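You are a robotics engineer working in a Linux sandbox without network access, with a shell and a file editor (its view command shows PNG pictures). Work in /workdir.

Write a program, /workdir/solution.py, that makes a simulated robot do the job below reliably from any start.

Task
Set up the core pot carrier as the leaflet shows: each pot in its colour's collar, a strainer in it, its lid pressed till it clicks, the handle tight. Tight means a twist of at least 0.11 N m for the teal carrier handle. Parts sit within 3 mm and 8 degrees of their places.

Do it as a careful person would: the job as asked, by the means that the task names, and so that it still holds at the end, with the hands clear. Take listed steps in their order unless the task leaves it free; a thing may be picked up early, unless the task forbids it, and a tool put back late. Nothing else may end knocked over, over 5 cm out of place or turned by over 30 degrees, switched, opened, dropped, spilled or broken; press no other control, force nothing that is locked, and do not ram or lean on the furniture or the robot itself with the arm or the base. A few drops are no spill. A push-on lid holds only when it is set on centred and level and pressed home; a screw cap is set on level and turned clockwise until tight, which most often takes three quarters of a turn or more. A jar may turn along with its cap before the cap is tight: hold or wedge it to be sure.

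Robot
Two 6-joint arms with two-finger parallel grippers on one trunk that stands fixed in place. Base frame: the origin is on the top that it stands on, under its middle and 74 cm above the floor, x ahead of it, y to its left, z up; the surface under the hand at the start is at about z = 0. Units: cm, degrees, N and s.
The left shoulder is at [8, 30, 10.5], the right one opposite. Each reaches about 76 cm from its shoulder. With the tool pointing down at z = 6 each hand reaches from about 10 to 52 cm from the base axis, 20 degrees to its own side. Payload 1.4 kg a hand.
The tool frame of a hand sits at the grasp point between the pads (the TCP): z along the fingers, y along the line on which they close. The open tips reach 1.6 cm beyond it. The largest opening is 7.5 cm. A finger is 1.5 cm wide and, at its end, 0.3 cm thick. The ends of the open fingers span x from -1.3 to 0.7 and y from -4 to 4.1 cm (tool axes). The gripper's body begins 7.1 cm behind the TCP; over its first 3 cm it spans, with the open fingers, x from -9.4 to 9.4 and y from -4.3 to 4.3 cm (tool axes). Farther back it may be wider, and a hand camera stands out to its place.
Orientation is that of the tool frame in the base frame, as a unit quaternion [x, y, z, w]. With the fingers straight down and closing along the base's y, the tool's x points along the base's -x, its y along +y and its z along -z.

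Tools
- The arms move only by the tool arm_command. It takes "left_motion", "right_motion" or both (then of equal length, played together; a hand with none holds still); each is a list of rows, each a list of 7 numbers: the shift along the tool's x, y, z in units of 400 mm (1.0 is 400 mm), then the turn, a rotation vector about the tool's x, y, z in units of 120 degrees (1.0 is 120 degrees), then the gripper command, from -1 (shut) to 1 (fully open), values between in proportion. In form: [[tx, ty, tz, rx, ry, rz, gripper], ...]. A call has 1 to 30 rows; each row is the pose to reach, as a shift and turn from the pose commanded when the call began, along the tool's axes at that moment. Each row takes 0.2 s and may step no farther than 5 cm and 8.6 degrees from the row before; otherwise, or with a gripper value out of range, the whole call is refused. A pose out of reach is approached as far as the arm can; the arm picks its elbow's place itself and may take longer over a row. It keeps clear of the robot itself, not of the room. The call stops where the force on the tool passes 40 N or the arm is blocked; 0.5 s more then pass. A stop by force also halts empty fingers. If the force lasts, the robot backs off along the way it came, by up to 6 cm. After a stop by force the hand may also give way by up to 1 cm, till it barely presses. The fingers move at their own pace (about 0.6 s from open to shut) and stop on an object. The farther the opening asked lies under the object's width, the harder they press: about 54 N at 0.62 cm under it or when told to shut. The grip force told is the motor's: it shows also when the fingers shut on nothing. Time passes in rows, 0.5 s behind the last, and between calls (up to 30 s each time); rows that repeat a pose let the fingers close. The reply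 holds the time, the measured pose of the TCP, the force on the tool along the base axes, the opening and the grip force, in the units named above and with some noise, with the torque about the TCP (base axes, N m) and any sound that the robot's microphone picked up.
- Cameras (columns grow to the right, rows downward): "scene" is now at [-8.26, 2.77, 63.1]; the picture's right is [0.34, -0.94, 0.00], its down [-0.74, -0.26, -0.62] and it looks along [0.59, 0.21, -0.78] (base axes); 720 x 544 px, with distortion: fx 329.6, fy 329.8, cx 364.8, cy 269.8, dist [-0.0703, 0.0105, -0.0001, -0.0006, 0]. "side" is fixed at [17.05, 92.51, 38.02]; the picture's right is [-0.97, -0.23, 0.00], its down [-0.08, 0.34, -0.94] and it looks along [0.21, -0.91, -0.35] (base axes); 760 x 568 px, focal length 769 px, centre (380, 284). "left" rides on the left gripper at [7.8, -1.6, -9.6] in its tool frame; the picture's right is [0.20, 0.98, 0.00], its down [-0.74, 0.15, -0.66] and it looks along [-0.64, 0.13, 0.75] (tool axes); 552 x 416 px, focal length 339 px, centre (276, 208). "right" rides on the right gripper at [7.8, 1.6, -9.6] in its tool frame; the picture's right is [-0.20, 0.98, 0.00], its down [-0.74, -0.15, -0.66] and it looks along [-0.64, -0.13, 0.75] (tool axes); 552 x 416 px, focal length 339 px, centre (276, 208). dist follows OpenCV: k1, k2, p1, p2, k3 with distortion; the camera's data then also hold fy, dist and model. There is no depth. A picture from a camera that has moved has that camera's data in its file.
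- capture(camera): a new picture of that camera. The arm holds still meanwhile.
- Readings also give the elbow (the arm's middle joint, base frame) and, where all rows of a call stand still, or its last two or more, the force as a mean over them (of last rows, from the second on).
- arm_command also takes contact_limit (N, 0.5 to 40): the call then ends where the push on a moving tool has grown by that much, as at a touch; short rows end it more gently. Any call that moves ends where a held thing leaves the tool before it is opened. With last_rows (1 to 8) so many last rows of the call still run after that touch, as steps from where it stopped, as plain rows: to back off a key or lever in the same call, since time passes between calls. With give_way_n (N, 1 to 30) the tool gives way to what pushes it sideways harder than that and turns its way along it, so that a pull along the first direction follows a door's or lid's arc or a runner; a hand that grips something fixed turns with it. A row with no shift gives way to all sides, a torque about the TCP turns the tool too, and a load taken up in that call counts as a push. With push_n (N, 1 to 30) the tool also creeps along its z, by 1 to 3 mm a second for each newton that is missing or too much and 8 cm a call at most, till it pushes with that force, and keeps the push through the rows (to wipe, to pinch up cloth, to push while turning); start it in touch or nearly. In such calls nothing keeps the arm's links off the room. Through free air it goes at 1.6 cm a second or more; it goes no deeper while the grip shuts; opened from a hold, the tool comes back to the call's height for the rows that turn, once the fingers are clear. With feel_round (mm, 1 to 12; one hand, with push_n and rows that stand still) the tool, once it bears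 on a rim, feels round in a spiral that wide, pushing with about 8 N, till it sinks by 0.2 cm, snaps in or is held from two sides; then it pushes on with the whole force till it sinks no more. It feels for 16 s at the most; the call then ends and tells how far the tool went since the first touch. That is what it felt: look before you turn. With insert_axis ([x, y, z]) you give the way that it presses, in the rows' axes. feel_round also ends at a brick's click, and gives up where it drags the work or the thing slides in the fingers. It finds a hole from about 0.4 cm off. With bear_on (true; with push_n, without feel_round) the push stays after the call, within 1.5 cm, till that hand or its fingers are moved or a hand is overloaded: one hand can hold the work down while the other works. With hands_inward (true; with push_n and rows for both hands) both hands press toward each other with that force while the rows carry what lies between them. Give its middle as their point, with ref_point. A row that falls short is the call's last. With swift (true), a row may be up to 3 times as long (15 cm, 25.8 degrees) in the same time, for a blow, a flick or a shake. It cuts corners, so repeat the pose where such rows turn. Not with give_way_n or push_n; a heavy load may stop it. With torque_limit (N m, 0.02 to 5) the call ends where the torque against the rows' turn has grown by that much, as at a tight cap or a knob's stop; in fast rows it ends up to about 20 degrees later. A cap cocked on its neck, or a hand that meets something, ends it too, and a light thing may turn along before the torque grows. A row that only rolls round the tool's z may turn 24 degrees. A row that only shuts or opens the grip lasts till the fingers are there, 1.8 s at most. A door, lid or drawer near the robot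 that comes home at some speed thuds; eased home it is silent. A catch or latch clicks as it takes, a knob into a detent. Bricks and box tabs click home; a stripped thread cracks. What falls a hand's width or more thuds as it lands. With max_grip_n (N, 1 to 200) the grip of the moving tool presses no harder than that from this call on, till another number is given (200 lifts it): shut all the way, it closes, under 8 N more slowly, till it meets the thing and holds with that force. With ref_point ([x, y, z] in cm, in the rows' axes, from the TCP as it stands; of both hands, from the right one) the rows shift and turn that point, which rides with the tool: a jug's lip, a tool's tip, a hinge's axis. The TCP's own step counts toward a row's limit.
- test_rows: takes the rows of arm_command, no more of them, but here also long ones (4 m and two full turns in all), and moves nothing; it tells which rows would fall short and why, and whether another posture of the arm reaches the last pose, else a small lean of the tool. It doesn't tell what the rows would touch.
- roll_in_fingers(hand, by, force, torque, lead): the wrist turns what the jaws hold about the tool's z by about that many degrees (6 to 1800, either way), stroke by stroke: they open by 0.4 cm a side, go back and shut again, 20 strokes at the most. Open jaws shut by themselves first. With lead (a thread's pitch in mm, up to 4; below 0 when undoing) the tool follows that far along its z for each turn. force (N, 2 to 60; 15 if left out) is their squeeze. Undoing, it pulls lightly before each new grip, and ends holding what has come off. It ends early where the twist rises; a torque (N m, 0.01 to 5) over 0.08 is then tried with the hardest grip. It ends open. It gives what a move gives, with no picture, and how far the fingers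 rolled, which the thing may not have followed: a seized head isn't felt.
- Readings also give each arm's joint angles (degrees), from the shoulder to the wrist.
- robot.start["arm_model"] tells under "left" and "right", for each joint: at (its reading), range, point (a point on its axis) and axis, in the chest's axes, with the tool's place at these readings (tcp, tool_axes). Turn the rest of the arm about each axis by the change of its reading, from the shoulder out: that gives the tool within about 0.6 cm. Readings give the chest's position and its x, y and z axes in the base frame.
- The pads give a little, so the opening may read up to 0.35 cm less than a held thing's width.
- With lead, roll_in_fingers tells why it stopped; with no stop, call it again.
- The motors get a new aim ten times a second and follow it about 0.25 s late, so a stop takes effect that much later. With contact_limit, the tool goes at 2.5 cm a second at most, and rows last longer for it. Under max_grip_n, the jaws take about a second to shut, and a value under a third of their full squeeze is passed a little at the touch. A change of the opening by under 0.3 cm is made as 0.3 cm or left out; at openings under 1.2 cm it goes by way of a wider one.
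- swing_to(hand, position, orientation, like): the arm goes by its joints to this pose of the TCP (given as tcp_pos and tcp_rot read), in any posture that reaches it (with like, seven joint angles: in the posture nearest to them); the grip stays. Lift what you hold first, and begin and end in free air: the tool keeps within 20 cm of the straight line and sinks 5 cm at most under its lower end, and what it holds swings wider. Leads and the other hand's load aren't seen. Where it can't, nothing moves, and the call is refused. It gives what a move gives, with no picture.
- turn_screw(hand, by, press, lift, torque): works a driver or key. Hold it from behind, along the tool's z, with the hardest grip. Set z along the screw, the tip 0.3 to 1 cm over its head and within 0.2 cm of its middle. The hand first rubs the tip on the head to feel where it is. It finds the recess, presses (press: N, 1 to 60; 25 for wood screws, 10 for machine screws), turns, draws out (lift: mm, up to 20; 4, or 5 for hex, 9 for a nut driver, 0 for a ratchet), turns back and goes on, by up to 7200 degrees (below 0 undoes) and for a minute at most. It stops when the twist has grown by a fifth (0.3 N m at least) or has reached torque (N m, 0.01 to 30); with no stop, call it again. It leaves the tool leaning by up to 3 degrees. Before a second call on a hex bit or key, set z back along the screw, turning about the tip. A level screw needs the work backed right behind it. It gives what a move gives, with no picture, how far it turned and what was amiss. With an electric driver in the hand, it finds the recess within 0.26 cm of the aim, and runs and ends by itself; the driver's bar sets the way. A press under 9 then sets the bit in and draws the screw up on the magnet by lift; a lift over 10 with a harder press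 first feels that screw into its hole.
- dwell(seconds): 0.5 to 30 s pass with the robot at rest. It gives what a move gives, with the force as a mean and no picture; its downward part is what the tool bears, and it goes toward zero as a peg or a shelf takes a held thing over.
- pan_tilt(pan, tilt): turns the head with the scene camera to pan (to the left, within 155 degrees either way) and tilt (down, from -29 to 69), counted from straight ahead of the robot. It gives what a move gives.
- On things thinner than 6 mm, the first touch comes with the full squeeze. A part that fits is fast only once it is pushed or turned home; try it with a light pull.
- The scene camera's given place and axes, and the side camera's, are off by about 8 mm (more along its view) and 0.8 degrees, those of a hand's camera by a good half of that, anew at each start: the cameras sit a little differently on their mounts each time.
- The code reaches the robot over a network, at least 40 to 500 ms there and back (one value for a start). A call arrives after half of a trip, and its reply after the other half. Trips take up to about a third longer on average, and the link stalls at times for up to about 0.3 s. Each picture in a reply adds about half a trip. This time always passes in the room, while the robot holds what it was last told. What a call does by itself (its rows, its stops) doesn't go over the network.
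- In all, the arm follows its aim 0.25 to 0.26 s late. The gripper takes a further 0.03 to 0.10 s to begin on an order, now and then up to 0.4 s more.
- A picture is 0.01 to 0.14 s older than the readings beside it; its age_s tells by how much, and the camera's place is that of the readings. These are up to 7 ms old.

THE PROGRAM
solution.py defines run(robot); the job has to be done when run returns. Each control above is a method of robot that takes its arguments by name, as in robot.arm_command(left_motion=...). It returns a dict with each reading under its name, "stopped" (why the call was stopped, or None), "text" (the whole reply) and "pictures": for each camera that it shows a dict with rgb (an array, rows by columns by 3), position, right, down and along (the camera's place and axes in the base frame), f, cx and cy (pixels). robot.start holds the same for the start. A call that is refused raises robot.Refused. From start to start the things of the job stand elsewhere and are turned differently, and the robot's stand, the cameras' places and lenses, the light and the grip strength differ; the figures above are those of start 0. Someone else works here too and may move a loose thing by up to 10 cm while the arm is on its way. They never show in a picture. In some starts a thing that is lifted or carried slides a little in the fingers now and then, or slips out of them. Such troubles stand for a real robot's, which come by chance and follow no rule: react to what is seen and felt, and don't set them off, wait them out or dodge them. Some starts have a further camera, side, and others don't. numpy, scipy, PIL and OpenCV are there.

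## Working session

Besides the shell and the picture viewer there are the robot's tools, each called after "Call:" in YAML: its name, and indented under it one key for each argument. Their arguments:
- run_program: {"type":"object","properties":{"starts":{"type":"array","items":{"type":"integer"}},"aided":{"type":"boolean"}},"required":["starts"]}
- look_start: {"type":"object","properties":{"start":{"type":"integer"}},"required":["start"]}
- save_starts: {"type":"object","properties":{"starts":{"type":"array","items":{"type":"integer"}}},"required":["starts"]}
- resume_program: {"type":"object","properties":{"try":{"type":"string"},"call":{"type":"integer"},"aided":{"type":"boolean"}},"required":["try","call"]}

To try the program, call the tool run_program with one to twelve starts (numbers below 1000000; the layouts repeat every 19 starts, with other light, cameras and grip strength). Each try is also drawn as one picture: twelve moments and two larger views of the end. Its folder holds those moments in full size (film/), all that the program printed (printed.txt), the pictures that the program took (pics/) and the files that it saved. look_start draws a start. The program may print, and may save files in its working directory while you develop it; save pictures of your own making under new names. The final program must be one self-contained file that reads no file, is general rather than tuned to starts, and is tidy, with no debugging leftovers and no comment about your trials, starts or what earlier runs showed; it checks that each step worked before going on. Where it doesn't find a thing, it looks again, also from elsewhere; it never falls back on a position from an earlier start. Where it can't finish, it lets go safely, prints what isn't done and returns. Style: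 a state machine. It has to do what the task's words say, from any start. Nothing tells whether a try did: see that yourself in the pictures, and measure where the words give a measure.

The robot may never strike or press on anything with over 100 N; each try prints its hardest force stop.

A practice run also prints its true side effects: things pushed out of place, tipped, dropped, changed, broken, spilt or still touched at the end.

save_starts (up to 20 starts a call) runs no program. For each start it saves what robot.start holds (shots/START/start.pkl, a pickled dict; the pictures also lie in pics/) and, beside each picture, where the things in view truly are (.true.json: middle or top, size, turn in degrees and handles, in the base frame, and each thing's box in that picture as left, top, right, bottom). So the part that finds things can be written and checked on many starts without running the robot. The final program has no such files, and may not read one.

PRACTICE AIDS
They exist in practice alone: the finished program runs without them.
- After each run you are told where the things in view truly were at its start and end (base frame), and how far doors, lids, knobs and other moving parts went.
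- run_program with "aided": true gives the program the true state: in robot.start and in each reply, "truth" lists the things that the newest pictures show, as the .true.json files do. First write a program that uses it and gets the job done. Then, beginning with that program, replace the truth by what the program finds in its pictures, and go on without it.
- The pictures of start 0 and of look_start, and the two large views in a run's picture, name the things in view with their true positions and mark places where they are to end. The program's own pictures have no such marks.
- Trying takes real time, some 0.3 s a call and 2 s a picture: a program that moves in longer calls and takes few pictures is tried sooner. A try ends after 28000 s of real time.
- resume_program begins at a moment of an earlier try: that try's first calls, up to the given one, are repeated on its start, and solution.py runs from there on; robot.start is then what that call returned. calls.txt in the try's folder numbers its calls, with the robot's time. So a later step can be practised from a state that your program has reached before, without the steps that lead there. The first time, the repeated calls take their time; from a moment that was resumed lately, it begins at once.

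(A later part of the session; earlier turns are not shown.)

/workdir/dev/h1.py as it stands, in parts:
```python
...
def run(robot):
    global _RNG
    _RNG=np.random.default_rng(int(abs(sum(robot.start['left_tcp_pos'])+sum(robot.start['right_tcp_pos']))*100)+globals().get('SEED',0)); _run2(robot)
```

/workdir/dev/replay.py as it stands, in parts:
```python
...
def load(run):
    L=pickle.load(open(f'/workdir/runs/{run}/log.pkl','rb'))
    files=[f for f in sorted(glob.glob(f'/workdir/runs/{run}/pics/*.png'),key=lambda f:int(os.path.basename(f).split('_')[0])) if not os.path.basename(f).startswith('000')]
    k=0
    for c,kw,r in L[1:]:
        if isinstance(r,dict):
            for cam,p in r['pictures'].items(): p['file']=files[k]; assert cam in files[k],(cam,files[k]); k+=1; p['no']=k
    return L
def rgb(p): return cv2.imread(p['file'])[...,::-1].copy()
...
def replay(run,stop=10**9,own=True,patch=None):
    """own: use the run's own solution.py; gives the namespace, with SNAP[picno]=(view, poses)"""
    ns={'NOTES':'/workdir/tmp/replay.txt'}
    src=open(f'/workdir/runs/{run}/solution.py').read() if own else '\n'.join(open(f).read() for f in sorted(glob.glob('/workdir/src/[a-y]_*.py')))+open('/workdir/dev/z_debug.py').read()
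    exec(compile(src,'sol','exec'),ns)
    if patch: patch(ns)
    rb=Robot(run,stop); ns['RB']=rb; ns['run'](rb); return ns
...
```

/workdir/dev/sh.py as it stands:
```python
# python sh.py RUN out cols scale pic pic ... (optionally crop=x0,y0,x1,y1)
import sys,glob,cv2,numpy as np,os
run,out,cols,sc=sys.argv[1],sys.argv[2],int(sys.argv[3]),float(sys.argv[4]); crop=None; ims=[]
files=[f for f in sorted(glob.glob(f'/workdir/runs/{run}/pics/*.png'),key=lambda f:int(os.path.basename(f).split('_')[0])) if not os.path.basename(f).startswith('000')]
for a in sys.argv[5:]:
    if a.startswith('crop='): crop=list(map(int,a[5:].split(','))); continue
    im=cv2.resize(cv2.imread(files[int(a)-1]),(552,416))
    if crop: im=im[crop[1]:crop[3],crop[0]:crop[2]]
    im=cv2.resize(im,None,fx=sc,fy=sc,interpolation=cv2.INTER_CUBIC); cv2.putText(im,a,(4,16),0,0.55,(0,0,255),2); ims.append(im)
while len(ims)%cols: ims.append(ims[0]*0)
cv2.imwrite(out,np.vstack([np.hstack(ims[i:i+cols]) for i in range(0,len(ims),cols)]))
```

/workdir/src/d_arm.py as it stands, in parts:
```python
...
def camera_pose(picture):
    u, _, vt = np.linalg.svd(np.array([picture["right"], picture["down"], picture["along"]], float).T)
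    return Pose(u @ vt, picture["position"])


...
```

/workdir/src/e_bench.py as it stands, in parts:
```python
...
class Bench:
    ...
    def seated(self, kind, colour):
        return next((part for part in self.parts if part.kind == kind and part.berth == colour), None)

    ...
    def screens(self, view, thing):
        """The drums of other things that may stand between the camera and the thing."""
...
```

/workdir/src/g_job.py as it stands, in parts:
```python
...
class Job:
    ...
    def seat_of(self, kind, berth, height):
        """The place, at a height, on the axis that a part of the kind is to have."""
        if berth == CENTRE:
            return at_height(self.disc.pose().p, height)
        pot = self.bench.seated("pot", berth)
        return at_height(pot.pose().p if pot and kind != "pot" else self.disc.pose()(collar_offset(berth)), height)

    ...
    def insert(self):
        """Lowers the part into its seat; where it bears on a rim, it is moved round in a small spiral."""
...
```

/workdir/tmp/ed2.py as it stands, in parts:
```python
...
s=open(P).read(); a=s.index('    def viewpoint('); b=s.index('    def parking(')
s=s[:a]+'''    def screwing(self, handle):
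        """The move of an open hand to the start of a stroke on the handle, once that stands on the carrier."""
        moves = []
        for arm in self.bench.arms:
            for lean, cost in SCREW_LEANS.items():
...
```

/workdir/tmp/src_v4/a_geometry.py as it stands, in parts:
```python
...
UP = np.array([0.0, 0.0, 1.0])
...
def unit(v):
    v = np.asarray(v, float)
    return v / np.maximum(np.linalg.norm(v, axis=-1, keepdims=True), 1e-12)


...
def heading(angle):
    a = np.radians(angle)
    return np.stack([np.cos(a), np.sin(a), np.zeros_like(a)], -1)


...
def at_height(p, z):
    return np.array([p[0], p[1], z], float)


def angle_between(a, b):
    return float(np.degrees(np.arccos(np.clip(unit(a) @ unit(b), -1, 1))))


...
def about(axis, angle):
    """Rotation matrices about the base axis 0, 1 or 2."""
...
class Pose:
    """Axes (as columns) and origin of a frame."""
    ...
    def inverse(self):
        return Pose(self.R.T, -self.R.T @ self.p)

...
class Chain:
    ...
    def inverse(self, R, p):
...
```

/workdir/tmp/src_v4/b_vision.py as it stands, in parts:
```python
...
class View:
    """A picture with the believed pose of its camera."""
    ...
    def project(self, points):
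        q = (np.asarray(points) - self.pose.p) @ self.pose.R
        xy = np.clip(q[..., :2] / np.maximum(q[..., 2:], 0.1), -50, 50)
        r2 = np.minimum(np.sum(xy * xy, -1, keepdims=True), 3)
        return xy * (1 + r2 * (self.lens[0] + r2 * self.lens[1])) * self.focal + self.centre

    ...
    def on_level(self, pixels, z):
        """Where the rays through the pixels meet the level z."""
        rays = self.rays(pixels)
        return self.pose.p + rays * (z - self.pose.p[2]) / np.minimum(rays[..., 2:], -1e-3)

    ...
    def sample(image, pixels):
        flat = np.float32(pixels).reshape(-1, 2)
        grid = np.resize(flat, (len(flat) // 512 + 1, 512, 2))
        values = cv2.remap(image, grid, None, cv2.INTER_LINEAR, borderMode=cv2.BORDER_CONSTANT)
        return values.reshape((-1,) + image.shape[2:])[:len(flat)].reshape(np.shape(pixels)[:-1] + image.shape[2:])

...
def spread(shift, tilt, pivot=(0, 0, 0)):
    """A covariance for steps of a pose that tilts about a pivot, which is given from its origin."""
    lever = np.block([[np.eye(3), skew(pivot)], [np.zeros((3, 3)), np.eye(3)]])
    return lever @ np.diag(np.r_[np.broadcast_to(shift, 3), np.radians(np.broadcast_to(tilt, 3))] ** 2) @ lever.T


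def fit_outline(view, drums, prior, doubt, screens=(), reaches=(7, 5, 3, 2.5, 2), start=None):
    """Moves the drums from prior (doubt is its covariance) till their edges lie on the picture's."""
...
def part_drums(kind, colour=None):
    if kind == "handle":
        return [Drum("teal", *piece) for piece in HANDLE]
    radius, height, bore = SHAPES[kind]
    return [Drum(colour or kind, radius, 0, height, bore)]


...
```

View /workdir/tmp/a.png

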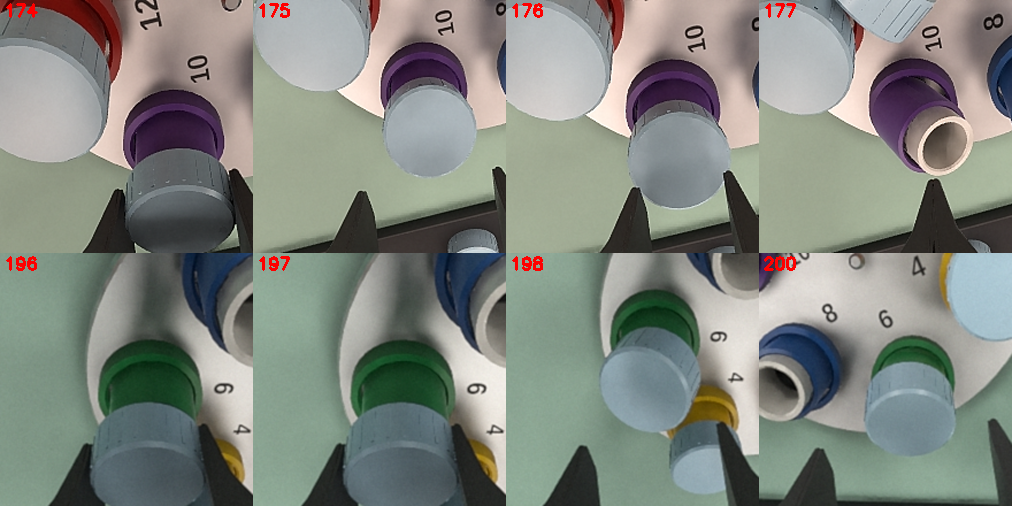

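```bash
cd /workdir && python dev/ins.py lid 015_start0 015_start2 015_start8 | head -24 | cut -c1-120; grep -h "^TRIAL -0.12" runs/017_start*/notes.txt | sed 's/-> True.*tilt/-> tilt/; s/ to .*//' | cut -c7-90 | head -26
```

```text
start0 t430 z4.54 tilt0.0 m[0.04,-0.04] -> F6(n3) z4.43 tilt0.2 m[0.04,0.02] REL ok z3.86 t0.7
start0 t469 z4.62 tilt0.4 m[0.,,0.07] -> F4(n3) z4.43 tilt0.5 m[0.18,0.02] REL ok z3.82 t0.4
start0 t510 z4.54 tilt0.1 m[0.05,0.02] -> F4(n3) z4.39 tilt1.2 m[0.54,-0.16] F-1(n6) CAR
start0 t520 z4.71 tilt0.3 m[-0.,,-0.01] -> F6(n4) z4.43 tilt0.6 m[0.24,0.11] REL ok z3.89 t0.5
start0 t553 z4.58 tilt0.2 m[-0.03,0.01] -> F4(n3) z4.40 tilt1.3 m[0.53,-0.3,] F-1(n6) CAR
start0 t565 z4.48 tilt0.2 m[0.02,-0.05] -> F1(n3) z3.98 tilt0.3 m[0.14,-0.09] REL ok z3.82 t0.2
start0 t607 z4.57 tilt0.1 m[0.04,0.01] -> F4(n3) z4.38 tilt1.8 m[0.32,-0.44] F-1(n6) CAR
start0 t617 z4.71 tilt0.2 m[0.,,-0.07] -> F1(n4) z3.93 tilt0.1 m[0.08,-0.04] REL ok z3.90 t0.5
start0 t658 z4.60 tilt0.1 m[-0.,,0.01] -> F5(n3) z4.47 tilt2.9 m[0.21,0.19] REL ok z3.94 t0.9
start2 t366 z4.57 tilt0.2 m[-0.07,0.,] -> F5(n3) z4.44 tilt1.2 m[0.22,0.15] REL ok z3.92 t0.5
start2 t402 z4.70 tilt0.3 m[-0.07,0.06] -> F6(n4) F-2(n6) CAR
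start2 t411 z4.69 tilt0.3 m[0.06,-0.03] -> F1(n4) z3.92 tilt0.4 m[0.05,-0.02] REL ok z3.90 t0.4
start2 t447 z4.72 tilt0.2 m[-0.04,-0.02] -> F4(n4) z4.42 tilt1.2 m[0.29,0.18] REL ok z3.88 t0.2
start2 t482 z4.75 tilt0.3 m[-0.03,0.03] -> F5(n4) z4.35 tilt1.5 m[0.13,0.08] REL ok z4.13 t32.5
start8 t335 z4.70 tilt0.1 m[-0.01,0.02] -> F3(n4) z4.29 tilt13.0 m[0.09,-0.08] REL ok z4.20 t18.4
start8 t357 z4.61 tilt0.4 m[0.11,-0.06] -> F4(n3) F-1(n5) CAR
start8 t364 z4.62 tilt0.2 m[-0.04,-0.04] -> F4(n3) z4.53 tilt2.6 m[0.6,0.23] F-0(n6) CAR
start8 t371 z4.61 tilt0.4 m[-0.02,-0.02] -> F5(n3) z4.49 tilt1.7 m[0.39,0.13] F-1(n6) CAR
start8 t379 z4.60 tilt0.2 m[-0.02,-0.07] -> F6(n3) z4.51 tilt1.0 m[0.42,0.07] F-1(n6) CAR
start8 t406 z4.64 tilt0.4 m[-0.,,-0.01] -> F3(n3) z3.94 tilt0.2 m[0.04,-0.07] REL ok z3.93 t0.4
start8 t434 z4.63 tilt0.1 m[0.04,-0.02] -> F5(n3) z4.09 tilt6.0 m[0.07,0.05] REL ok z3.83 t0.5
start8 t467 z4.53 tilt0.1 m[0.03,-0.03] -> F2(n3) z3.90 tilt0.1 m[0.08,-0.02] REL ok z3.89 t0.5
start8 t499 z4.60 tilt0.1 m[0.01,-0.07] -> F1(n3) z3.86 tilt0.1 m[0.01,-0.08] REL ok z3.84 t0.7
start8 t527 z4.64 tilt0.1 m[-0.05,0.03] -> F2(n3) z3.87 tilt0.1 m[0.03,0.03] REL ok z3.80 t0.3
-0.12 0.00 0.00 miss [-0.09  0.03 -0.01] tilt 0.2 F 0.6 -> tilt 0.3
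-0.12 0.15 0.00 miss [-0.02 -0.01  0.22] tilt 0.2 F 2.7 -> tilt 0.3
-0.12 -0.15 0.00 miss [-0.24  0.02 -0.08] tilt 0.2 F 2.1 -> tilt 0.4
-0.12 0.00 0.15 miss [-0.23  0.12  0.23] tilt 0.5 F 4.2 -> tilt 0.3
-0.12 0.00 -0.15 miss [-0.06 -0.16  0.01] tilt 0.0 F 0.2 -> tilt 0.2
-0.12 0.25 0.15 miss [ 0.19  0.11 -0.05] tilt 0.2 F 0.5 -> tilt 0.4
-0.12 -0.25 -0.15 miss [-0.21  0.03  0.23] tilt 0.2 F 2.7 -> tilt 0.4
-0.12 0.00 0.00 miss [-0.1  -0.    0.24] tilt 0.2 F 4.9 -> tilt 0.4
-0.12 0.00 0.00 miss [-0.2   0.02  0.31] tilt 0.6 F 2.4 -> tilt 0.2
-0.12 0.15 0.00 miss [-0.25  0.13  0.34] tilt 0.8 F 4.2 -> tilt 0.2
-0.12 -0.15 0.00 miss [-0.13  0.09 -0.05] tilt 0.3 F -0.3 -> tilt 0.1
-0.12 0.00 0.15 miss [-0.44  0.06  0.32] tilt 1.2 F 2.3 -> tilt 0.1
-0.12 0.00 -0.15 miss [ 0.02 -0.01 -0.  ] tilt 0.2 F 1.9 -> tilt 0.3
-0.12 0.25 0.15 miss [ 0.17  0.11 -0.01] tilt 0.1 F 0.6 -> tilt 0.4
-0.12 -0.25 -0.15 miss [-0.18 -0.02  0.36] tilt 0.2 F 4.2 -> tilt 0.2
-0.12 0.00 0.00 miss [-0.   -0.01 -0.24] tilt 0.2 F 1.0 -> tilt 0.1
-0.12 0.00 0.00 miss [-0.01 -0.09 -0.19] tilt 0.2 F 0.9 -> tilt 0.2
-0.12 0.15 0.00 miss [ 0.14  0.09 -0.05] tilt 0.3 F 0.9 -> tilt 0.3
-0.12 -0.15 0.00 miss [-0.08 -0.02 -0.17] tilt 0.4 F 1.2 -> tilt 0.3
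-0.12 0.00 0.15 miss [-0.29 -0.    0.27] tilt 0.9 F 7.9 -> tilt 0.2
-0.12 0.00 -0.15 miss [-0.09 -0.25 -0.08] tilt 0.1 F 0.3 -> tilt 0.3
-0.12 0.25 0.15 miss [ 0.1   0.15 -0.06] tilt 0.3 F 2.4 -> tilt 0.3
-0.12 -0.25 -0.15 miss [-0.15 -0.09 -0.12] tilt 0.6 F -2.0 -> tilt 0.2
-0.12 0.00 0.00 miss [-0.05 -0.03 -0.2 ] tilt 0.5 F 0.2 -> tilt 0.4
```

```bash
cd /workdir && python dev/sh.py 019_start1 tmp/a.png 3 1.5 crop=130,0,370,220 186 187 188 456 457 458
```

```text
(no output)
```

View /workdir/tmp/a.png

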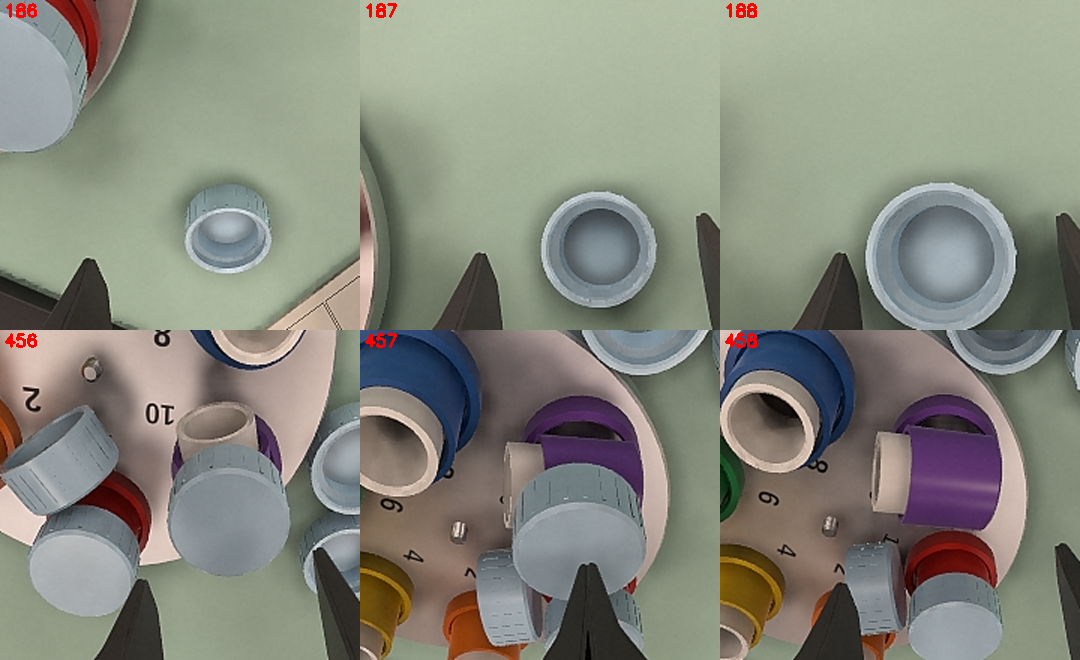

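```bash
cd /workdir/dev && cat lib.py | head -20; cat > t30.py <<'E'
from replay import *
L=load('019_start1'); pics={p['no']:(p,r.get('truth')) for c,k,r in L[1:] if isinstance(r,dict) for p in r['pictures'].values()}
class C:
    def __init__(s,p): s.q=camera_pose(p); s.balance=lambda x:x; s.parent=None
    def pose(s): return s.q
tot=0
for n,px in ((186,(282,152)),(187,(289,166)),(188,(277,172))):
    p,_=pics[n]; v=View(dict(p,rgb=rgb(p)),C(p)); v.maps['lid']=np.float32(v.hsv[0]>170)*np.float32(v.hsv[0]<260)
    m=v.on_level(np.array(px,float),1.5); pr=Pose(about(1,180),at_height(m,1.74))
    f=fit_outline(v,part_drums('lid'),pr,spread(1.5,5),reaches=(12,8,5,3,2,2)); print(n,f.support,f.pose.p,angle_between(f.pose.axis,-UP))
    g=v.rgb.mean(2); ring=heading(np.arange(0,360,4.)); E=np.zeros((14,40))
    for i,d in enumerate(np.arange(14)*0.1):
        for j,r in enumerate(1.0+np.arange(40)*0.02):
            a,b=(v.sample(g,v.project(f.pose(ring*(r+e)+UP*d))) for e in(-.03,.03)); E[i,j]=np.sqrt(abs(a-b)).mean()
    tot=tot+E
    for i in range(0,14): print('d %.1f'%(i*.1),'r %.2f %.2f'%(1+.02*E[i,:28].argmax(),E[i,:28].max()),end=' | ')
    print()
i,j=np.unravel_index(tot[:,:28].argmax(),(14,28)); print(i*.1,1+.02*j, 'rim',1+.02*(28+tot[0,28:].argmax()))
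E
python t30.py
```

```text
import glob as _g
for _f in sorted(_g.glob('/workdir/src/[a-y]_*.py')): exec(compile(open(_f).read(),_f,'exec'))
import pickle, json, time
from base import show
np.set_printoptions(precision=3,suppress=True,linewidth=170)
def campose(p):
    u,s,vt=np.linalg.svd(np.array([p['right'],p['down'],p['along']],float).T); return Pose(u@vt,p['position'])
def toolpose(rd,side): return Pose(Rotation.from_quat(rd[side+'_tcp_rot']).as_matrix(),rd[side+'_tcp_pos'])
def drawfit(view,rgb,items,s=1,screens=()):
    return show(rgb,[visible_edges(view,d,p,screens)[1] for d,p in items],None,s)
def sheet(ims,f,cols=3):
    ims=list(ims)
    while len(ims)%cols: ims.append(ims[0]*0)
    cv2.imwrite(f,np.vstack([np.hstack(ims[i:i+cols]) for i in range(0,len(ims),cols)]))
def plot(series,title='',w=330,h=260):
    im=np.full((h,w,3),255,np.uint8); X=np.concatenate([s[0] for s in series]); Y=np.concatenate([s[1] for s in series])
    x0,x1,y0,y1=X.min(),X.max()+1e-9,Y.min(),Y.max()+1e-9; f=lambda x,y:(int(8+(x-x0)/(x1-x0)*(w-16)),int(h-18-(y-y0)/(y1-y0)*(h-40)))
    cv2.line(im,f(x0,0),f(x1,0),(200,200,200)); cv2.line(im,f(0,y0),f(0,y1),(200,200,200))
    for (x,y),c in zip(series,[(0,0,220),(200,0,0),(0,150,0),(0,0,0),(200,0,200),(0,160,200)]):
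        for a,b in zip(x,y): cv2.circle(im,f(a,b),2,c,-1)
186 0.9168482502614419 [ 46.98  -20.597   1.013] 1.4137367933829281
d 0.0 r 1.54 2.45 | d 0.1 r 1.36 2.11 | d 0.2 r 1.54 2.60 | d 0.3 r 1.48 3.03 | d 0.4 r 1.44 2.69 | d 0.5 r 1.36 3.07 | d 0.6 r 1.42 3.03 | d 0.7 r 1.36 2.85 | d 0.8 r 1.34 2.90 | d 0.9 r 1.30 2.78 | d 1.0 r 1.16 2.55 | d 1.1 r 1.02 2.65 | d 1.2 r 1.04 2.99 | d 1.3 r 1.00 2.72 | 
187 0.9285714285714286 [ 46.836 -20.403   1.203] 0.7459833050707737
d 0.0 r 1.34 3.30 | d 0.1 r 1.34 3.56 | d 0.2 r 1.36 3.77 | d 0.3 r 1.36 3.95 | d 0.4 r 1.36 4.07 | d 0.5 r 1.36 4.09 | d 0.6 r 1.38 4.01 | d 0.7 r 1.38 3.95 | d 0.8 r 1.38 3.80 | d 0.9 r 1.34 3.85 | d 1.0 r 1.34 4.11 | d 1.1 r 1.34 4.32 | d 1.2 r 1.36 4.53 | d 1.3 r 1.36 4.68 | 
188 0.8488372093023255 [ 46.811 -20.252   1.248] 1.395051360292352
d 0.0 r 1.04 2.67 | d 0.1 r 1.36 2.82 | d 0.2 r 1.36 3.18 | d 0.3 r 1.36 3.53 | d 0.4 r 1.36 3.81 | d 0.5 r 1.38 3.88 | d 0.6 r 1.38 3.87 | d 0.7 r 1.38 3.69 | d 0.8 r 1.38 3.44 | d 0.9 r 1.36 3.31 | d 1.0 r 1.36 3.35 | d 1.1 r 1.34 3.64 | d 1.2 r 1.36 3.98 | d 1.3 r 1.36 4.28 | 
0.5 1.3599999999999999 rim 1.6400000000000001
```

```bash
cd /workdir/dev && cat > t31.py <<'E'
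import sys; sys.path.insert(0,'/workdir/dev')
from replay import *
def go(run):
    out=[]
    def patch(ns):
        J=ns['Job']; wc=J.watch_carrier; cur=[]; ins=J.insert
        def w(self,view,berth):
            r=wc(self,view,berth); b=self.bench
            if self.part.kind=='lid' and self.move.arm.held and berth and r:
                s=b.seated('strainer',berth); pr=s.pose()
                f=ns['fit_outline'](view,s.drums,pr,ns['spread']((.1,.1,.03),2),b.screens(view,s),(5,3,2,2))
                if f.hits>20: cur.append((self.disc.pose().inverse()(f.pose((0,0,3.45))),f.support,f.count,self.part.pose().p[2]))
            return r
        J.watch_carrier=w
        def i(self):
            if self.part.kind!='lid': return ins(self)
            D=self.disc.pose(); p0=self.part.pose().p; pot=self.seat_of('lid',self.move.berth,0); s=self.bench.seated('strainer',self.move.berth); st=s.pose()((0,0,3.45)); R=self.move.arm.hand.R
            X=np.array([unit(at_height(R[:,0],0)),unit(at_height(R[:,1],0))]); arm=self.move.arm; z0=p0[2]-arm.hand.p[2]; zs=[]
            g=arm.glide
            def gl(*a,**k): g(*a,**k); zs.append((arm.hand.p[2]+z0,self.part.pose().p))
            arm.glide=gl; r=ins(self); del arm.glide
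            print(run[-7:],'z %.2f'%zs[0][0],'pot',X@(p0-pot),'old str',X@(p0-st),'after',X@(zs[0][1]-st),'new',*['%s %.2f/%d z%.1f'%(X@(p0-D(c[0])),c[1],c[2],c[3]) for c in cur[:3]],flush=True); cur.clear(); return r
        i.__name__='insert'; J.insert=i
    replay(run,patch=patch)
np.set_printoptions(precision=2)
go(sys.argv[1])
E
(python t31.py 019_start3; python t31.py 015_start0 ) > ../tmp/o1.txt 2>&1 & (python t31.py 019_start5; python t31.py 015_start8; python t31.py 015_start2) > ../tmp/o2.txt 2>&1; wait; cat ../tmp/o1.txt ../tmp/o2.txt | grep " z " | sed 's/  */ /g; s/\[ /[/g; s/ \]/]/g' | sort -k3 | cut -c1-170
```

```text
_start8 z 3.89 pot [0.02 -0.07] old str [0.01 0.06] after [-0.01 0.14] new [0.01 0.08] 0.95/59 z7.2
_start8 z 3.90 pot [0.05 0.01] old str [0.14 -0.] after [0.05 -0.01] new [0.12 -0.] 0.92/62 z7.3
_start8 z 3.91 pot [-0.01 -0.04] old str [-0.07 0.01] after [-0.14 0.07] new [-0.06 -0.03] 0.97/62 z7.3
_start2 z 3.91 pot [-0.04 -0.05] old str [0.03 0.04] after [-0. 0.11] new [0.19 0.01] 0.71/45 z7.1
_start0 z 3.93 pot [-0.05 -0.02] old str [-0.03 -0.01] after [-0.09 0.06] new [-0.1 -0.07] 0.95/55 z7.3
_start0 z 3.93 pot [-0.06 -0.02] old str [-0.01 -0.04] after [0.05 0.05] new [-0.09 -0.05] 0.98/53 z7.3
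_start3 z 3.96 pot [0. -0.03] old str [0.05 -0.12] after [0. -0.02] new [-0. -0.06] 0.98/50 z7.3
_start8 z 3.99 pot [0.01 -0.01] old str [-0.03 0.03] after [-0.05 0.01] new [0.17 0.01] 0.74/54 z7.3
_start8 z 4.18 pot [-0.03 -0.03] old str [-0.05 0.07] after [-0.2 0.18] new [-0.05 0.07] 0.95/55 z7.2
_start3 z 4.21 pot [-0.01 -0.11] old str [-0.05 -0.03] after [-0.14 0.05] new [-0. -0.05] 0.96/55 z7.3
_start3 z 4.22 pot [0.03 -0.02] old str [0.02 -0.04] after [-0.01 -0.02] new [0.01 -0.04] 0.97/62 z7.3
_start5 z 4.23 pot [-0.04 0.07] old str [-0.09 0.14] after [-0.04 0.02] new [0.09 0.04] 0.95/59 z7.3
_start3 z 4.24 pot [0.06 -0.09] old str [-0.03 -0.03] after [-0.15 0.08] new [-0. -0.06] 0.99/36 z7.3
_start0 z 4.28 pot [-0.01 0.01] old str [-0. 0.04] after [-0.23 0.08] new [0.04 -0.01] 0.92/74 z7.2
_start8 z 4.29 pot [-0. 0.02] old str [-0.04 0.05] after [-0.36 -0.03] new [-0.06 0.05] 0.95/58 z7.2
_start2 z 4.30 pot [0.01 0.04] old str [0.03 0.06] after [-0.15 0.06] new [0.03 0.1] 0.96/57 z7.3
_start0 z 4.34 pot [-0. 0.04] old str [0.05 0.02] after [-0.37 0.1] new [0.05 0.02] 0.95/50 z7.3
_start0 z 4.34 pot [-0.04 0.03] old str [0.02 0.05] after [-0.41 -0.03] new [0.03 0.06] 0.94/48 z7.0
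_start0 z 4.34 pot [0.03 -0.01] old str [0.05 -0.] after [-0.48 0.1] new [0.04 -0.02] 0.98/60 z7.4
_start8 z 4.37 pot [0.01 -0.12] old str [0.04 0.] after [-0.18 0.2] new [0.07 -0.02] 0.81/53 z7.2
_start2 z 4.37 pot [0.04 0.02] old str [0.09 0.14] after [-0.29 -0.02] new [0.11 0.08] 1.00/62 z7.4
_start0 z 4.39 pot [-0. -0.01] old str [0.06 0.01] after [-0.09 0.23] new [-0.02 -0.04] 0.93/48 z7.1
_start0 z 4.41 pot [-0.02 0.06] old str [0.08 0.09] after [-0.03 -0.03] new [0.11 0.07] 0.97/52 z7.3
_start2 z 4.41 pot [0.06 0.05] old str [0.01 0.09] after [-0.31 0.01] new [0.09 0.03] 0.97/60 z7.3
_start0 z 4.42 pot [-0.05 -0.01] old str [-0.08 -0.05] after [0.01 -0.05] new [-0.09 -0.05] 0.97/60 z7.4
_start3 z 4.47 pot [0.06 -0.09] old str [0.04 -0.06] after [-0.15 0.02] new [0.05 -0.06] 0.98/50 z7.2
_start5 z 4.49 pot [-0.13 0.05] old str [-0.15 0.13] after [-0.14 -0.16] new [-0.02 0.07] 0.96/55 z7.3
_start3 z 4.51 pot [0.01 -0.06] old str [0.14 -0.] after [-0.05 0.11] new [0.12 -0.02] 0.96/48 z7.1
_start8 z 4.51 pot [0.02 -0.] old str [-0.02 0.02] after [-0.45 -0.04] new [0.04 0.03] 0.35/81 z7.1
_start3 z 4.51 pot [0.03 -0.01] old str [0.16 0.05] after [0.03 0.01] new [-0.05 0.09] 0.98/57 z7.4
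_start8 z 4.52 pot [0.05 -0.05] old str [0.01 -0.01] after [-0.44 -0.04] new [0.17 -0.02] 0.90/76 z7.3
_start5 z 4.54 pot [-0.01 0.06] old str [0.04 0.13] after [-0.01 -0.01] new [-0. 0.04] 0.95/53 z7.1
_start8 z 4.54 pot [0.05 -0.01] old str [0.01 0.02] after [-0.6 -0.13] new [0.13 0.09] 0.40/74 z7.0
_start3 z 4.56 pot [-0.03 -0.09] old str [0.02 -0.18] after [-0.02 -0.05] new [0.01 -0.19] 0.94/52 z7.3
_start5 z 4.56 pot [-0.04 0.09] old str [-0. 0.17] after [0.09 -0.05] new [-9.72 1.04] 0.97/60 z7.3 [0.04 0.22] 0.95/55 z7.3 [-0.13 0.15] 0.98/55 z7.3
_start8 z 4.57 pot [-0.07 -0.11] old str [-0.11 -0.07] after [-0.66 0.05] new [0.06 -0.02] 0.94/100 z7.3
_start2 z 4.58 pot [-0.06 0.07] old str [-0.11 0.17] after [-0.18 -0.] new [0.09 0.1] 0.80/49 z7.1
```

```bash
cd /workdir && for k in pot strainer; do python dev/ins.py $k 015_start0 015_start2 015_start8 019_start1 019_start3 019_start5 > tmp/o1.txt; wc -l < tmp/o1.txt; grep -vE "\-> F-?[0-9]+\(n[0-9]+\) z[0-9.]+ tilt[0-9.]+ m\S+ REL ok" tmp/o1.txt | cut -c1-140; done; python dev/ins.py handle 019_start3 019_start5 | cut -c1-140; awk '/^ENGAGE/{c=1} c' runs/019_start5/notes.txt | grep -E "handle sup|Tz.*stop|^TIGHT|^END" | sed 's/step.*\] at/at/' | cut -c1-130 | head -24
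```

```text
35
start0 t220 z2.54 tilt0.1 m[-0.02,0.03] -> F5(n5) F1(n11) z1.53 tilt0.3 m[0.27,-0.07] REL ok z1.18 t1.0
33
start2 t259 z4.57 tilt0.2 m[0.05,0.01] -> F2(n7) F0(n11) z2.23 tilt0.2 m[0.05,-0.02] REL ok z1.56 t1.6
start3 t1022 z2.35 tilt0.2 m[0.13,-0.15] -> F3(n4) z1.99 tilt0.2 m[0.32,-0.04] F-1(n3) ALI
start3 t1032 z2.34 tilt0.3 m[0.03,0.03] -> F5(n3) z1.99 tilt0.1 m[0.25,0.,] F-1(n4) ALI
start3 t1047 z2.42 tilt0.2 m[0.25,-0.03] -> F3(n4) z2.03 tilt0.5 m[0.42,0.19] F-2(n7) CAR
start3 t1066 z2.42 tilt0.2 m[0.1,-0.02] -> F6(n4) z2.02 tilt0.2 m[0.34,0.09] F-1(n4) ALI
start3 t1081 z2.33 tilt0.2 m[0.09,-0.1,] -> F4(n3) z2.02 tilt0.3 m[0.29,0.05] F-2(n4) ALI
start3 t1096 z2.38 tilt0.2 m[0.14,-0.04] -> F5(n4) z1.98 tilt0.1 m[0.21,-0.14] F-1(n8) CAR
start3 t1113 z2.36 tilt0.3 m[-0.02,-0.,] -> F4(n4) z1.93 tilt0.2 m[0.23,-0.06] F-2(n4) ALI
start3 t1129 z2.36 tilt0.1 m[0.06,-0.07] -> F4(n4) z1.82 tilt0.3 m[0.02,0.05] ENG
start5 t1018 z2.44 tilt0.3 m[-0.11,0.01] -> F8(n4) z1.94 tilt0.1 m[-0.33,-0.12] F-1(n4) ALI
start5 t1034 z2.48 tilt0.6 m[-0.01,0.06] -> F6(n4) z1.98 tilt0.3 m[-0.26,-0.14] F-1(n4) ALI
start5 t1051 z2.45 tilt0.3 m[-0.19,-0.05] -> F6(n4) z1.98 tilt0.5 m[-0.43,-0.16] F-1(n8) CAR
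start5 t1070 z2.42 tilt0.1 m[-0.04,0.03] -> F5(n4) z1.97 tilt0.2 m[-0.24,-0.1,] F-1(n4) ALI
start5 t1086 z2.42 tilt0.1 m[-0.04,0.,] -> F4(n4) z1.87 tilt0.6 m[0.01,0.02] ENG
      ok  centre handle sup 0.91/126 chi 1 at [ 28.62 -19.6    1.83] tilt 0.4 loc [ 0.   -0.01  1.82]
      ok  centre handle sup 0.93/125 chi 1 at [ 28.62 -19.57   1.78] tilt 0.5 loc [-0.   -0.01  1.77]
      ok  centre handle sup 0.95/124 chi 1 at [ 28.58 -19.58   1.73] tilt 0.4 loc [-0.01 -0.01  1.72]
      ok  centre handle sup 0.94/125 chi 1 at [ 28.55 -19.56   1.68] tilt 0.4 loc [-0.01 -0.01  1.67]
      ok  centre handle sup 0.93/122 chi 1 at [ 28.56 -19.56   1.63] tilt 0.4 loc [-0.01 -0.01  1.62]
      ok  centre handle sup 0.96/122 chi 1 at [ 28.55 -19.55   1.58] tilt 0.4 loc [-0.01 -0.01  1.57]
      ok  centre handle sup 0.96/124 chi 1 at [ 28.55 -19.57   1.52] tilt 0.4 loc [-0.02 -0.01  1.52]
      ok  centre handle sup 0.94/125 chi 1 at [ 28.52 -19.56   1.47] tilt 0.4 loc [-0.02 -0.01  1.46]
      ok  centre handle sup 0.95/123 chi 1 at [ 28.5  -19.54   1.43] tilt 0.3 loc [-0.02 -0.    1.42]
      ok  centre handle sup 0.93/122 chi 1 at [ 28.49 -19.54   1.38] tilt 0.3 loc [-0.02 -0.    1.37]
      ok  centre handle sup 0.93/122 chi 1 at [ 28.48 -19.53   1.33] tilt 0.3 loc [-0.02 -0.    1.32]
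  #762 t1336.9 arm r n25 [ 28.48 -19.47   8.55] F [-2.   0.  -1.4] Tz -0.12 w 2.46 g 29.3 stopped in row 24 (right hand): the torq
TIGHTEN t1337 centre handle
      ok  centre handle sup 0.96/126 chi 1 at [ 28.46 -19.52   1.28] tilt 0.3 loc [-0.02 -0.    1.27]
  #772 t1354.9 arm r n25 [ 28.75 -19.82   8.68] F [ 0.5 -0.1  0.8] Tz -0.07 w 2.5 g 31.7 stopped in row 2 (right hand): the torque
TIGHTEN t1355 centre handle
      ok  centre handle sup 0.92/115 chi 0 at [ 28.62 -19.75   1.28] tilt 0.3 loc [-0.02 -0.    1.27]
END t1362
```

```bash
cd /workdir && cat > dev/t32.py <<'E'
import re,sys,numpy as np
num=lambda s:np.array([float(x) for x in s.split()])
for run in sys.argv[1:]:
    T=re.split(r'\n(?=[A-Z]{4,})',open(f'/workdir/runs/{run}/notes.txt').read()); sup=None
    for t in T:
        m=re.findall(r'ok  \w+ lid sup ([\d.]+)/(\d+).*at \[(.*?)\] tilt ([\d.]+)',t)
        if m: sup=m[-1]
        if t.startswith('PRESS'):
            c=[(num(a),num(f),w,'snap' in r) for a,f,w,r in re.findall(r'arm . n\d+ \[(.*?)\] F \[(.*?)\] Tz \S+ w (\S+)(.*)',t)]
            if len(c)<4: continue
            z=num(sup[2]); k=[i for i,x in enumerate(c) if x[3]]; k=k[0] if k else len(c)-3
            print(run[-7:],'sup',sup[0],'z %.2f t%s'%(z[2],sup[3]),'w',c[0][2],'| tip-top %.2f F%.0f | %.2f F%.0f | slide %.2f %.2f | %s F%.0f'%(c[1][0][2]-1.57-z[2]-1.74,c[1][1][2],c[2][0][2]-1.57-z[2]-1.74,c[2][1][2],np.linalg.norm((c[2][0]-c[1][0])[:2]),max(np.linalg.norm((x[0]-c[1][0])[:2]) for x in c[2:k+1]),'snap' if c[k][3] else 'NONE',max(x[1][2] for x in c)))
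E
python dev/t32.py 015_start0 015_start2 015_start8 019_start3 019_start5; python dev/t32.py 019_start1 | head -3
```

```text
_start0 sup 0.92 z 3.86 t0.7 w 2.98 | tip-top 0.36 F2 | 0.28 F7 | slide 0.06 0.09 | snap F13
_start0 sup 0.90 z 3.82 t0.4 w 1.2 | tip-top 0.37 F3 | 0.29 F7 | slide 0.09 0.11 | snap F13
_start0 sup 0.87 z 3.89 t0.5 w 0.0 | tip-top 0.33 F4 | 0.27 F8 | slide 0.02 0.04 | snap F12
_start0 sup 0.95 z 3.82 t0.2 w 1.78 | tip-top 0.36 F5 | 0.28 F9 | slide 0.09 0.09 | snap F16
_start0 sup 0.95 z 3.90 t0.5 w 1.15 | tip-top 0.34 F5 | 0.27 F8 | slide 0.11 0.11 | snap F15
_start0 sup 0.93 z 3.94 t0.9 w 0.0 | tip-top 0.31 F2 | 0.22 F9 | slide 0.08 0.13 | snap F17
_start2 sup 0.84 z 3.92 t0.5 w 2.96 | tip-top 0.23 F4 | 0.16 F7 | slide 0.10 0.18 | snap F12
_start2 sup 0.92 z 3.90 t0.4 w 2.34 | tip-top 0.31 F2 | 0.22 F9 | slide 0.04 0.11 | snap F18
_start2 sup 0.86 z 3.88 t0.2 w 0.0 | tip-top 0.25 F2 | 0.18 F7 | slide 0.07 0.10 | snap F16
_start8 sup 0.92 z 3.93 t0.4 w 2.67 | tip-top 0.32 F1 | 0.23 F10 | slide 0.01 0.03 | snap F19
_start8 sup 0.92 z 3.83 t0.5 w 2.67 | tip-top 0.43 F5 | 0.34 F12 | slide 0.06 0.06 | snap F16
_start8 sup 0.95 z 3.89 t0.5 w 0.0 | tip-top 0.34 F5 | 0.28 F14 | slide 0.03 0.04 | snap F20
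_start8 sup 0.95 z 3.84 t0.7 w 2.39 | tip-top 0.37 F4 | 0.29 F12 | slide 0.07 0.09 | snap F15
_start8 sup 0.95 z 3.80 t0.3 w 1.21 | tip-top 0.42 F5 | 0.18 F12 | slide 0.03 0.03 | snap F12
_start8 sup 0.91 z 3.89 t0.3 w 0.0 | tip-top 0.35 F4 | 0.14 F12 | slide 0.03 0.03 | snap F17
_start3 sup 0.93 z 3.82 t0.3 w 2.4 | tip-top 0.36 F4 | 0.23 F8 | slide 0.16 0.16 | snap F11
_start3 sup 0.96 z 3.78 t0.2 w 0.72 | tip-top 0.40 F2 | 0.22 F8 | slide 0.09 0.12 | snap F12
_start3 sup 0.97 z 3.90 t0.2 w 0.0 | tip-top 0.32 F1 | 0.21 F11 | slide 0.07 0.09 | snap F14
_start3 sup 0.91 z 3.82 t0.1 w 2.06 | tip-top 0.39 F2 | 0.24 F9 | slide 0.09 0.10 | snap F11
_start3 sup 0.99 z 3.88 t0.1 w 0.03 | tip-top 0.35 F4 | 0.23 F12 | slide 0.04 0.19 | snap F19
_start3 sup 0.97 z 3.82 t0.1 w 1.76 | tip-top 0.42 F4 | 0.31 F10 | slide 0.08 0.14 | snap F21
_start5 sup 0.89 z 3.89 t0.4 w 2.98 | tip-top 0.27 F3 | 0.19 F9 | slide 0.08 0.09 | snap F20
_start5 sup 0.90 z 3.98 t0.4 w 0.06 | tip-top 1.33 F0 | 0.17 F3 | slide 0.11 0.11 | snap F10
_start5 sup 0.95 z 3.82 t0.2 w 1.79 | tip-top 0.35 F4 | 0.25 F9 | slide 0.11 0.11 | snap F16
_start5 sup 0.88 z 3.90 t0.2 w 3.01 | tip-top 0.27 F4 | 0.18 F10 | slide 0.04 0.06 | snap F12
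_start5 sup 0.94 z 3.94 t0.5 w 0.0 | tip-top 0.22 F3 | 0.13 F9 | slide 0.13 0.13 | snap F15
_start1 sup 0.91 z 3.82 t0.4 w 2.09 | tip-top 0.35 F4 | 0.29 F7 | slide 0.11 0.15 | snap F11
_start1 sup 0.72 z 3.95 t0.5 w 3.2 | tip-top 0.69 F5 | 0.62 F8 | slide 0.05 2.28 | NONE F14
_start1 sup 0.86 z 4.35 t3.7 w 2.99 | tip-top 0.50 F4 | 0.44 F8 | slide 0.13 0.14 | NONE F26
```

```bash
cd /workdir && n=$(grep -n "pic 151 " runs/019_start5/notes.txt | head -1 | cut -d: -f1); sed -n "$((n-1)),$((n+36))p" runs/019_start5/notes.txt | grep -E "lid|^[A-Z]|pic" | sed 's/step.*\] at/at/' | cut -c1-130; python dev/sh.py 019_start5 tmp/a.png 3 0.7 151 152 153 154 204 205
```

```text
CHECK t677 purple lid
  #414 pic 151 right
TRUTH e blue pot lid [33.8, -28.1, 1.5] tilt 160 pic 151
      ok  purple lid sup 0.50/63 chi 5 at [ 32.93 -23.36   2.59] tilt 1.0 loc [3.39 4.59 2.59]
  #416 pic 152 right
      BAD purple lid sup 0.33/52 chi 4 at [ 32.97 -23.35   2.6 ] tilt 1.0 loc [3.39 4.58 2.59]
      BAD purple lid sup 0.06/57 chi 0 at [ 32.97 -23.35   2.6 ] tilt 1.0 loc [3.39 4.58 2.59]
  #418 pic 153 right
      ok  purple lid sup 0.66/44 chi 7 at [ 32.96 -22.65   1.55] tilt 24.0 loc [2.68 4.53 1.55]
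CHOOSE t685 lid
APPROACH t685 lid right -> [19.8 -9.2  0. ] cost 7.1 take [ 10.   9. 111. 180.   1.  54.] lean 2 leave [ 80.  14. 121. 192.  18. -
  #420 pic 154 right
      BAD lid sup 0.01/29 chi 0 at [ 32.96 -22.65   1.55] tilt 24.0
      BAD lid sup 0.58/31 chi 0 at [ 32.96 -22.65   1.55] tilt 24.0
      BAD lid sup 0.01/29 chi 0 at [ 32.96 -22.65   1.55] tilt 24.0
EXAMINE t688 lid
  #422 pic 155 right
CHOOSE t694 lid
APPROACH t694 lid right -> [19.8 -9.2  0. ] cost 7.1 take [ 10.   9. 111. 180.   1.  54.] lean 2 leave [ 80.  14. 121. 192.  18. -
  #424 pic 156 right
      BAD lid sup 0.32/36 chi 2 at [ 32.96 -22.65   1.55] tilt 24.0
      BAD lid sup 0.53/32 chi 0 at [ 32.96 -22.65   1.55] tilt 24.0
      BAD lid sup 0.32/36 chi 2 at [ 32.96 -22.65   1.55] tilt 24.0
EXAMINE t699 lid
  #426 pic 157 right
```

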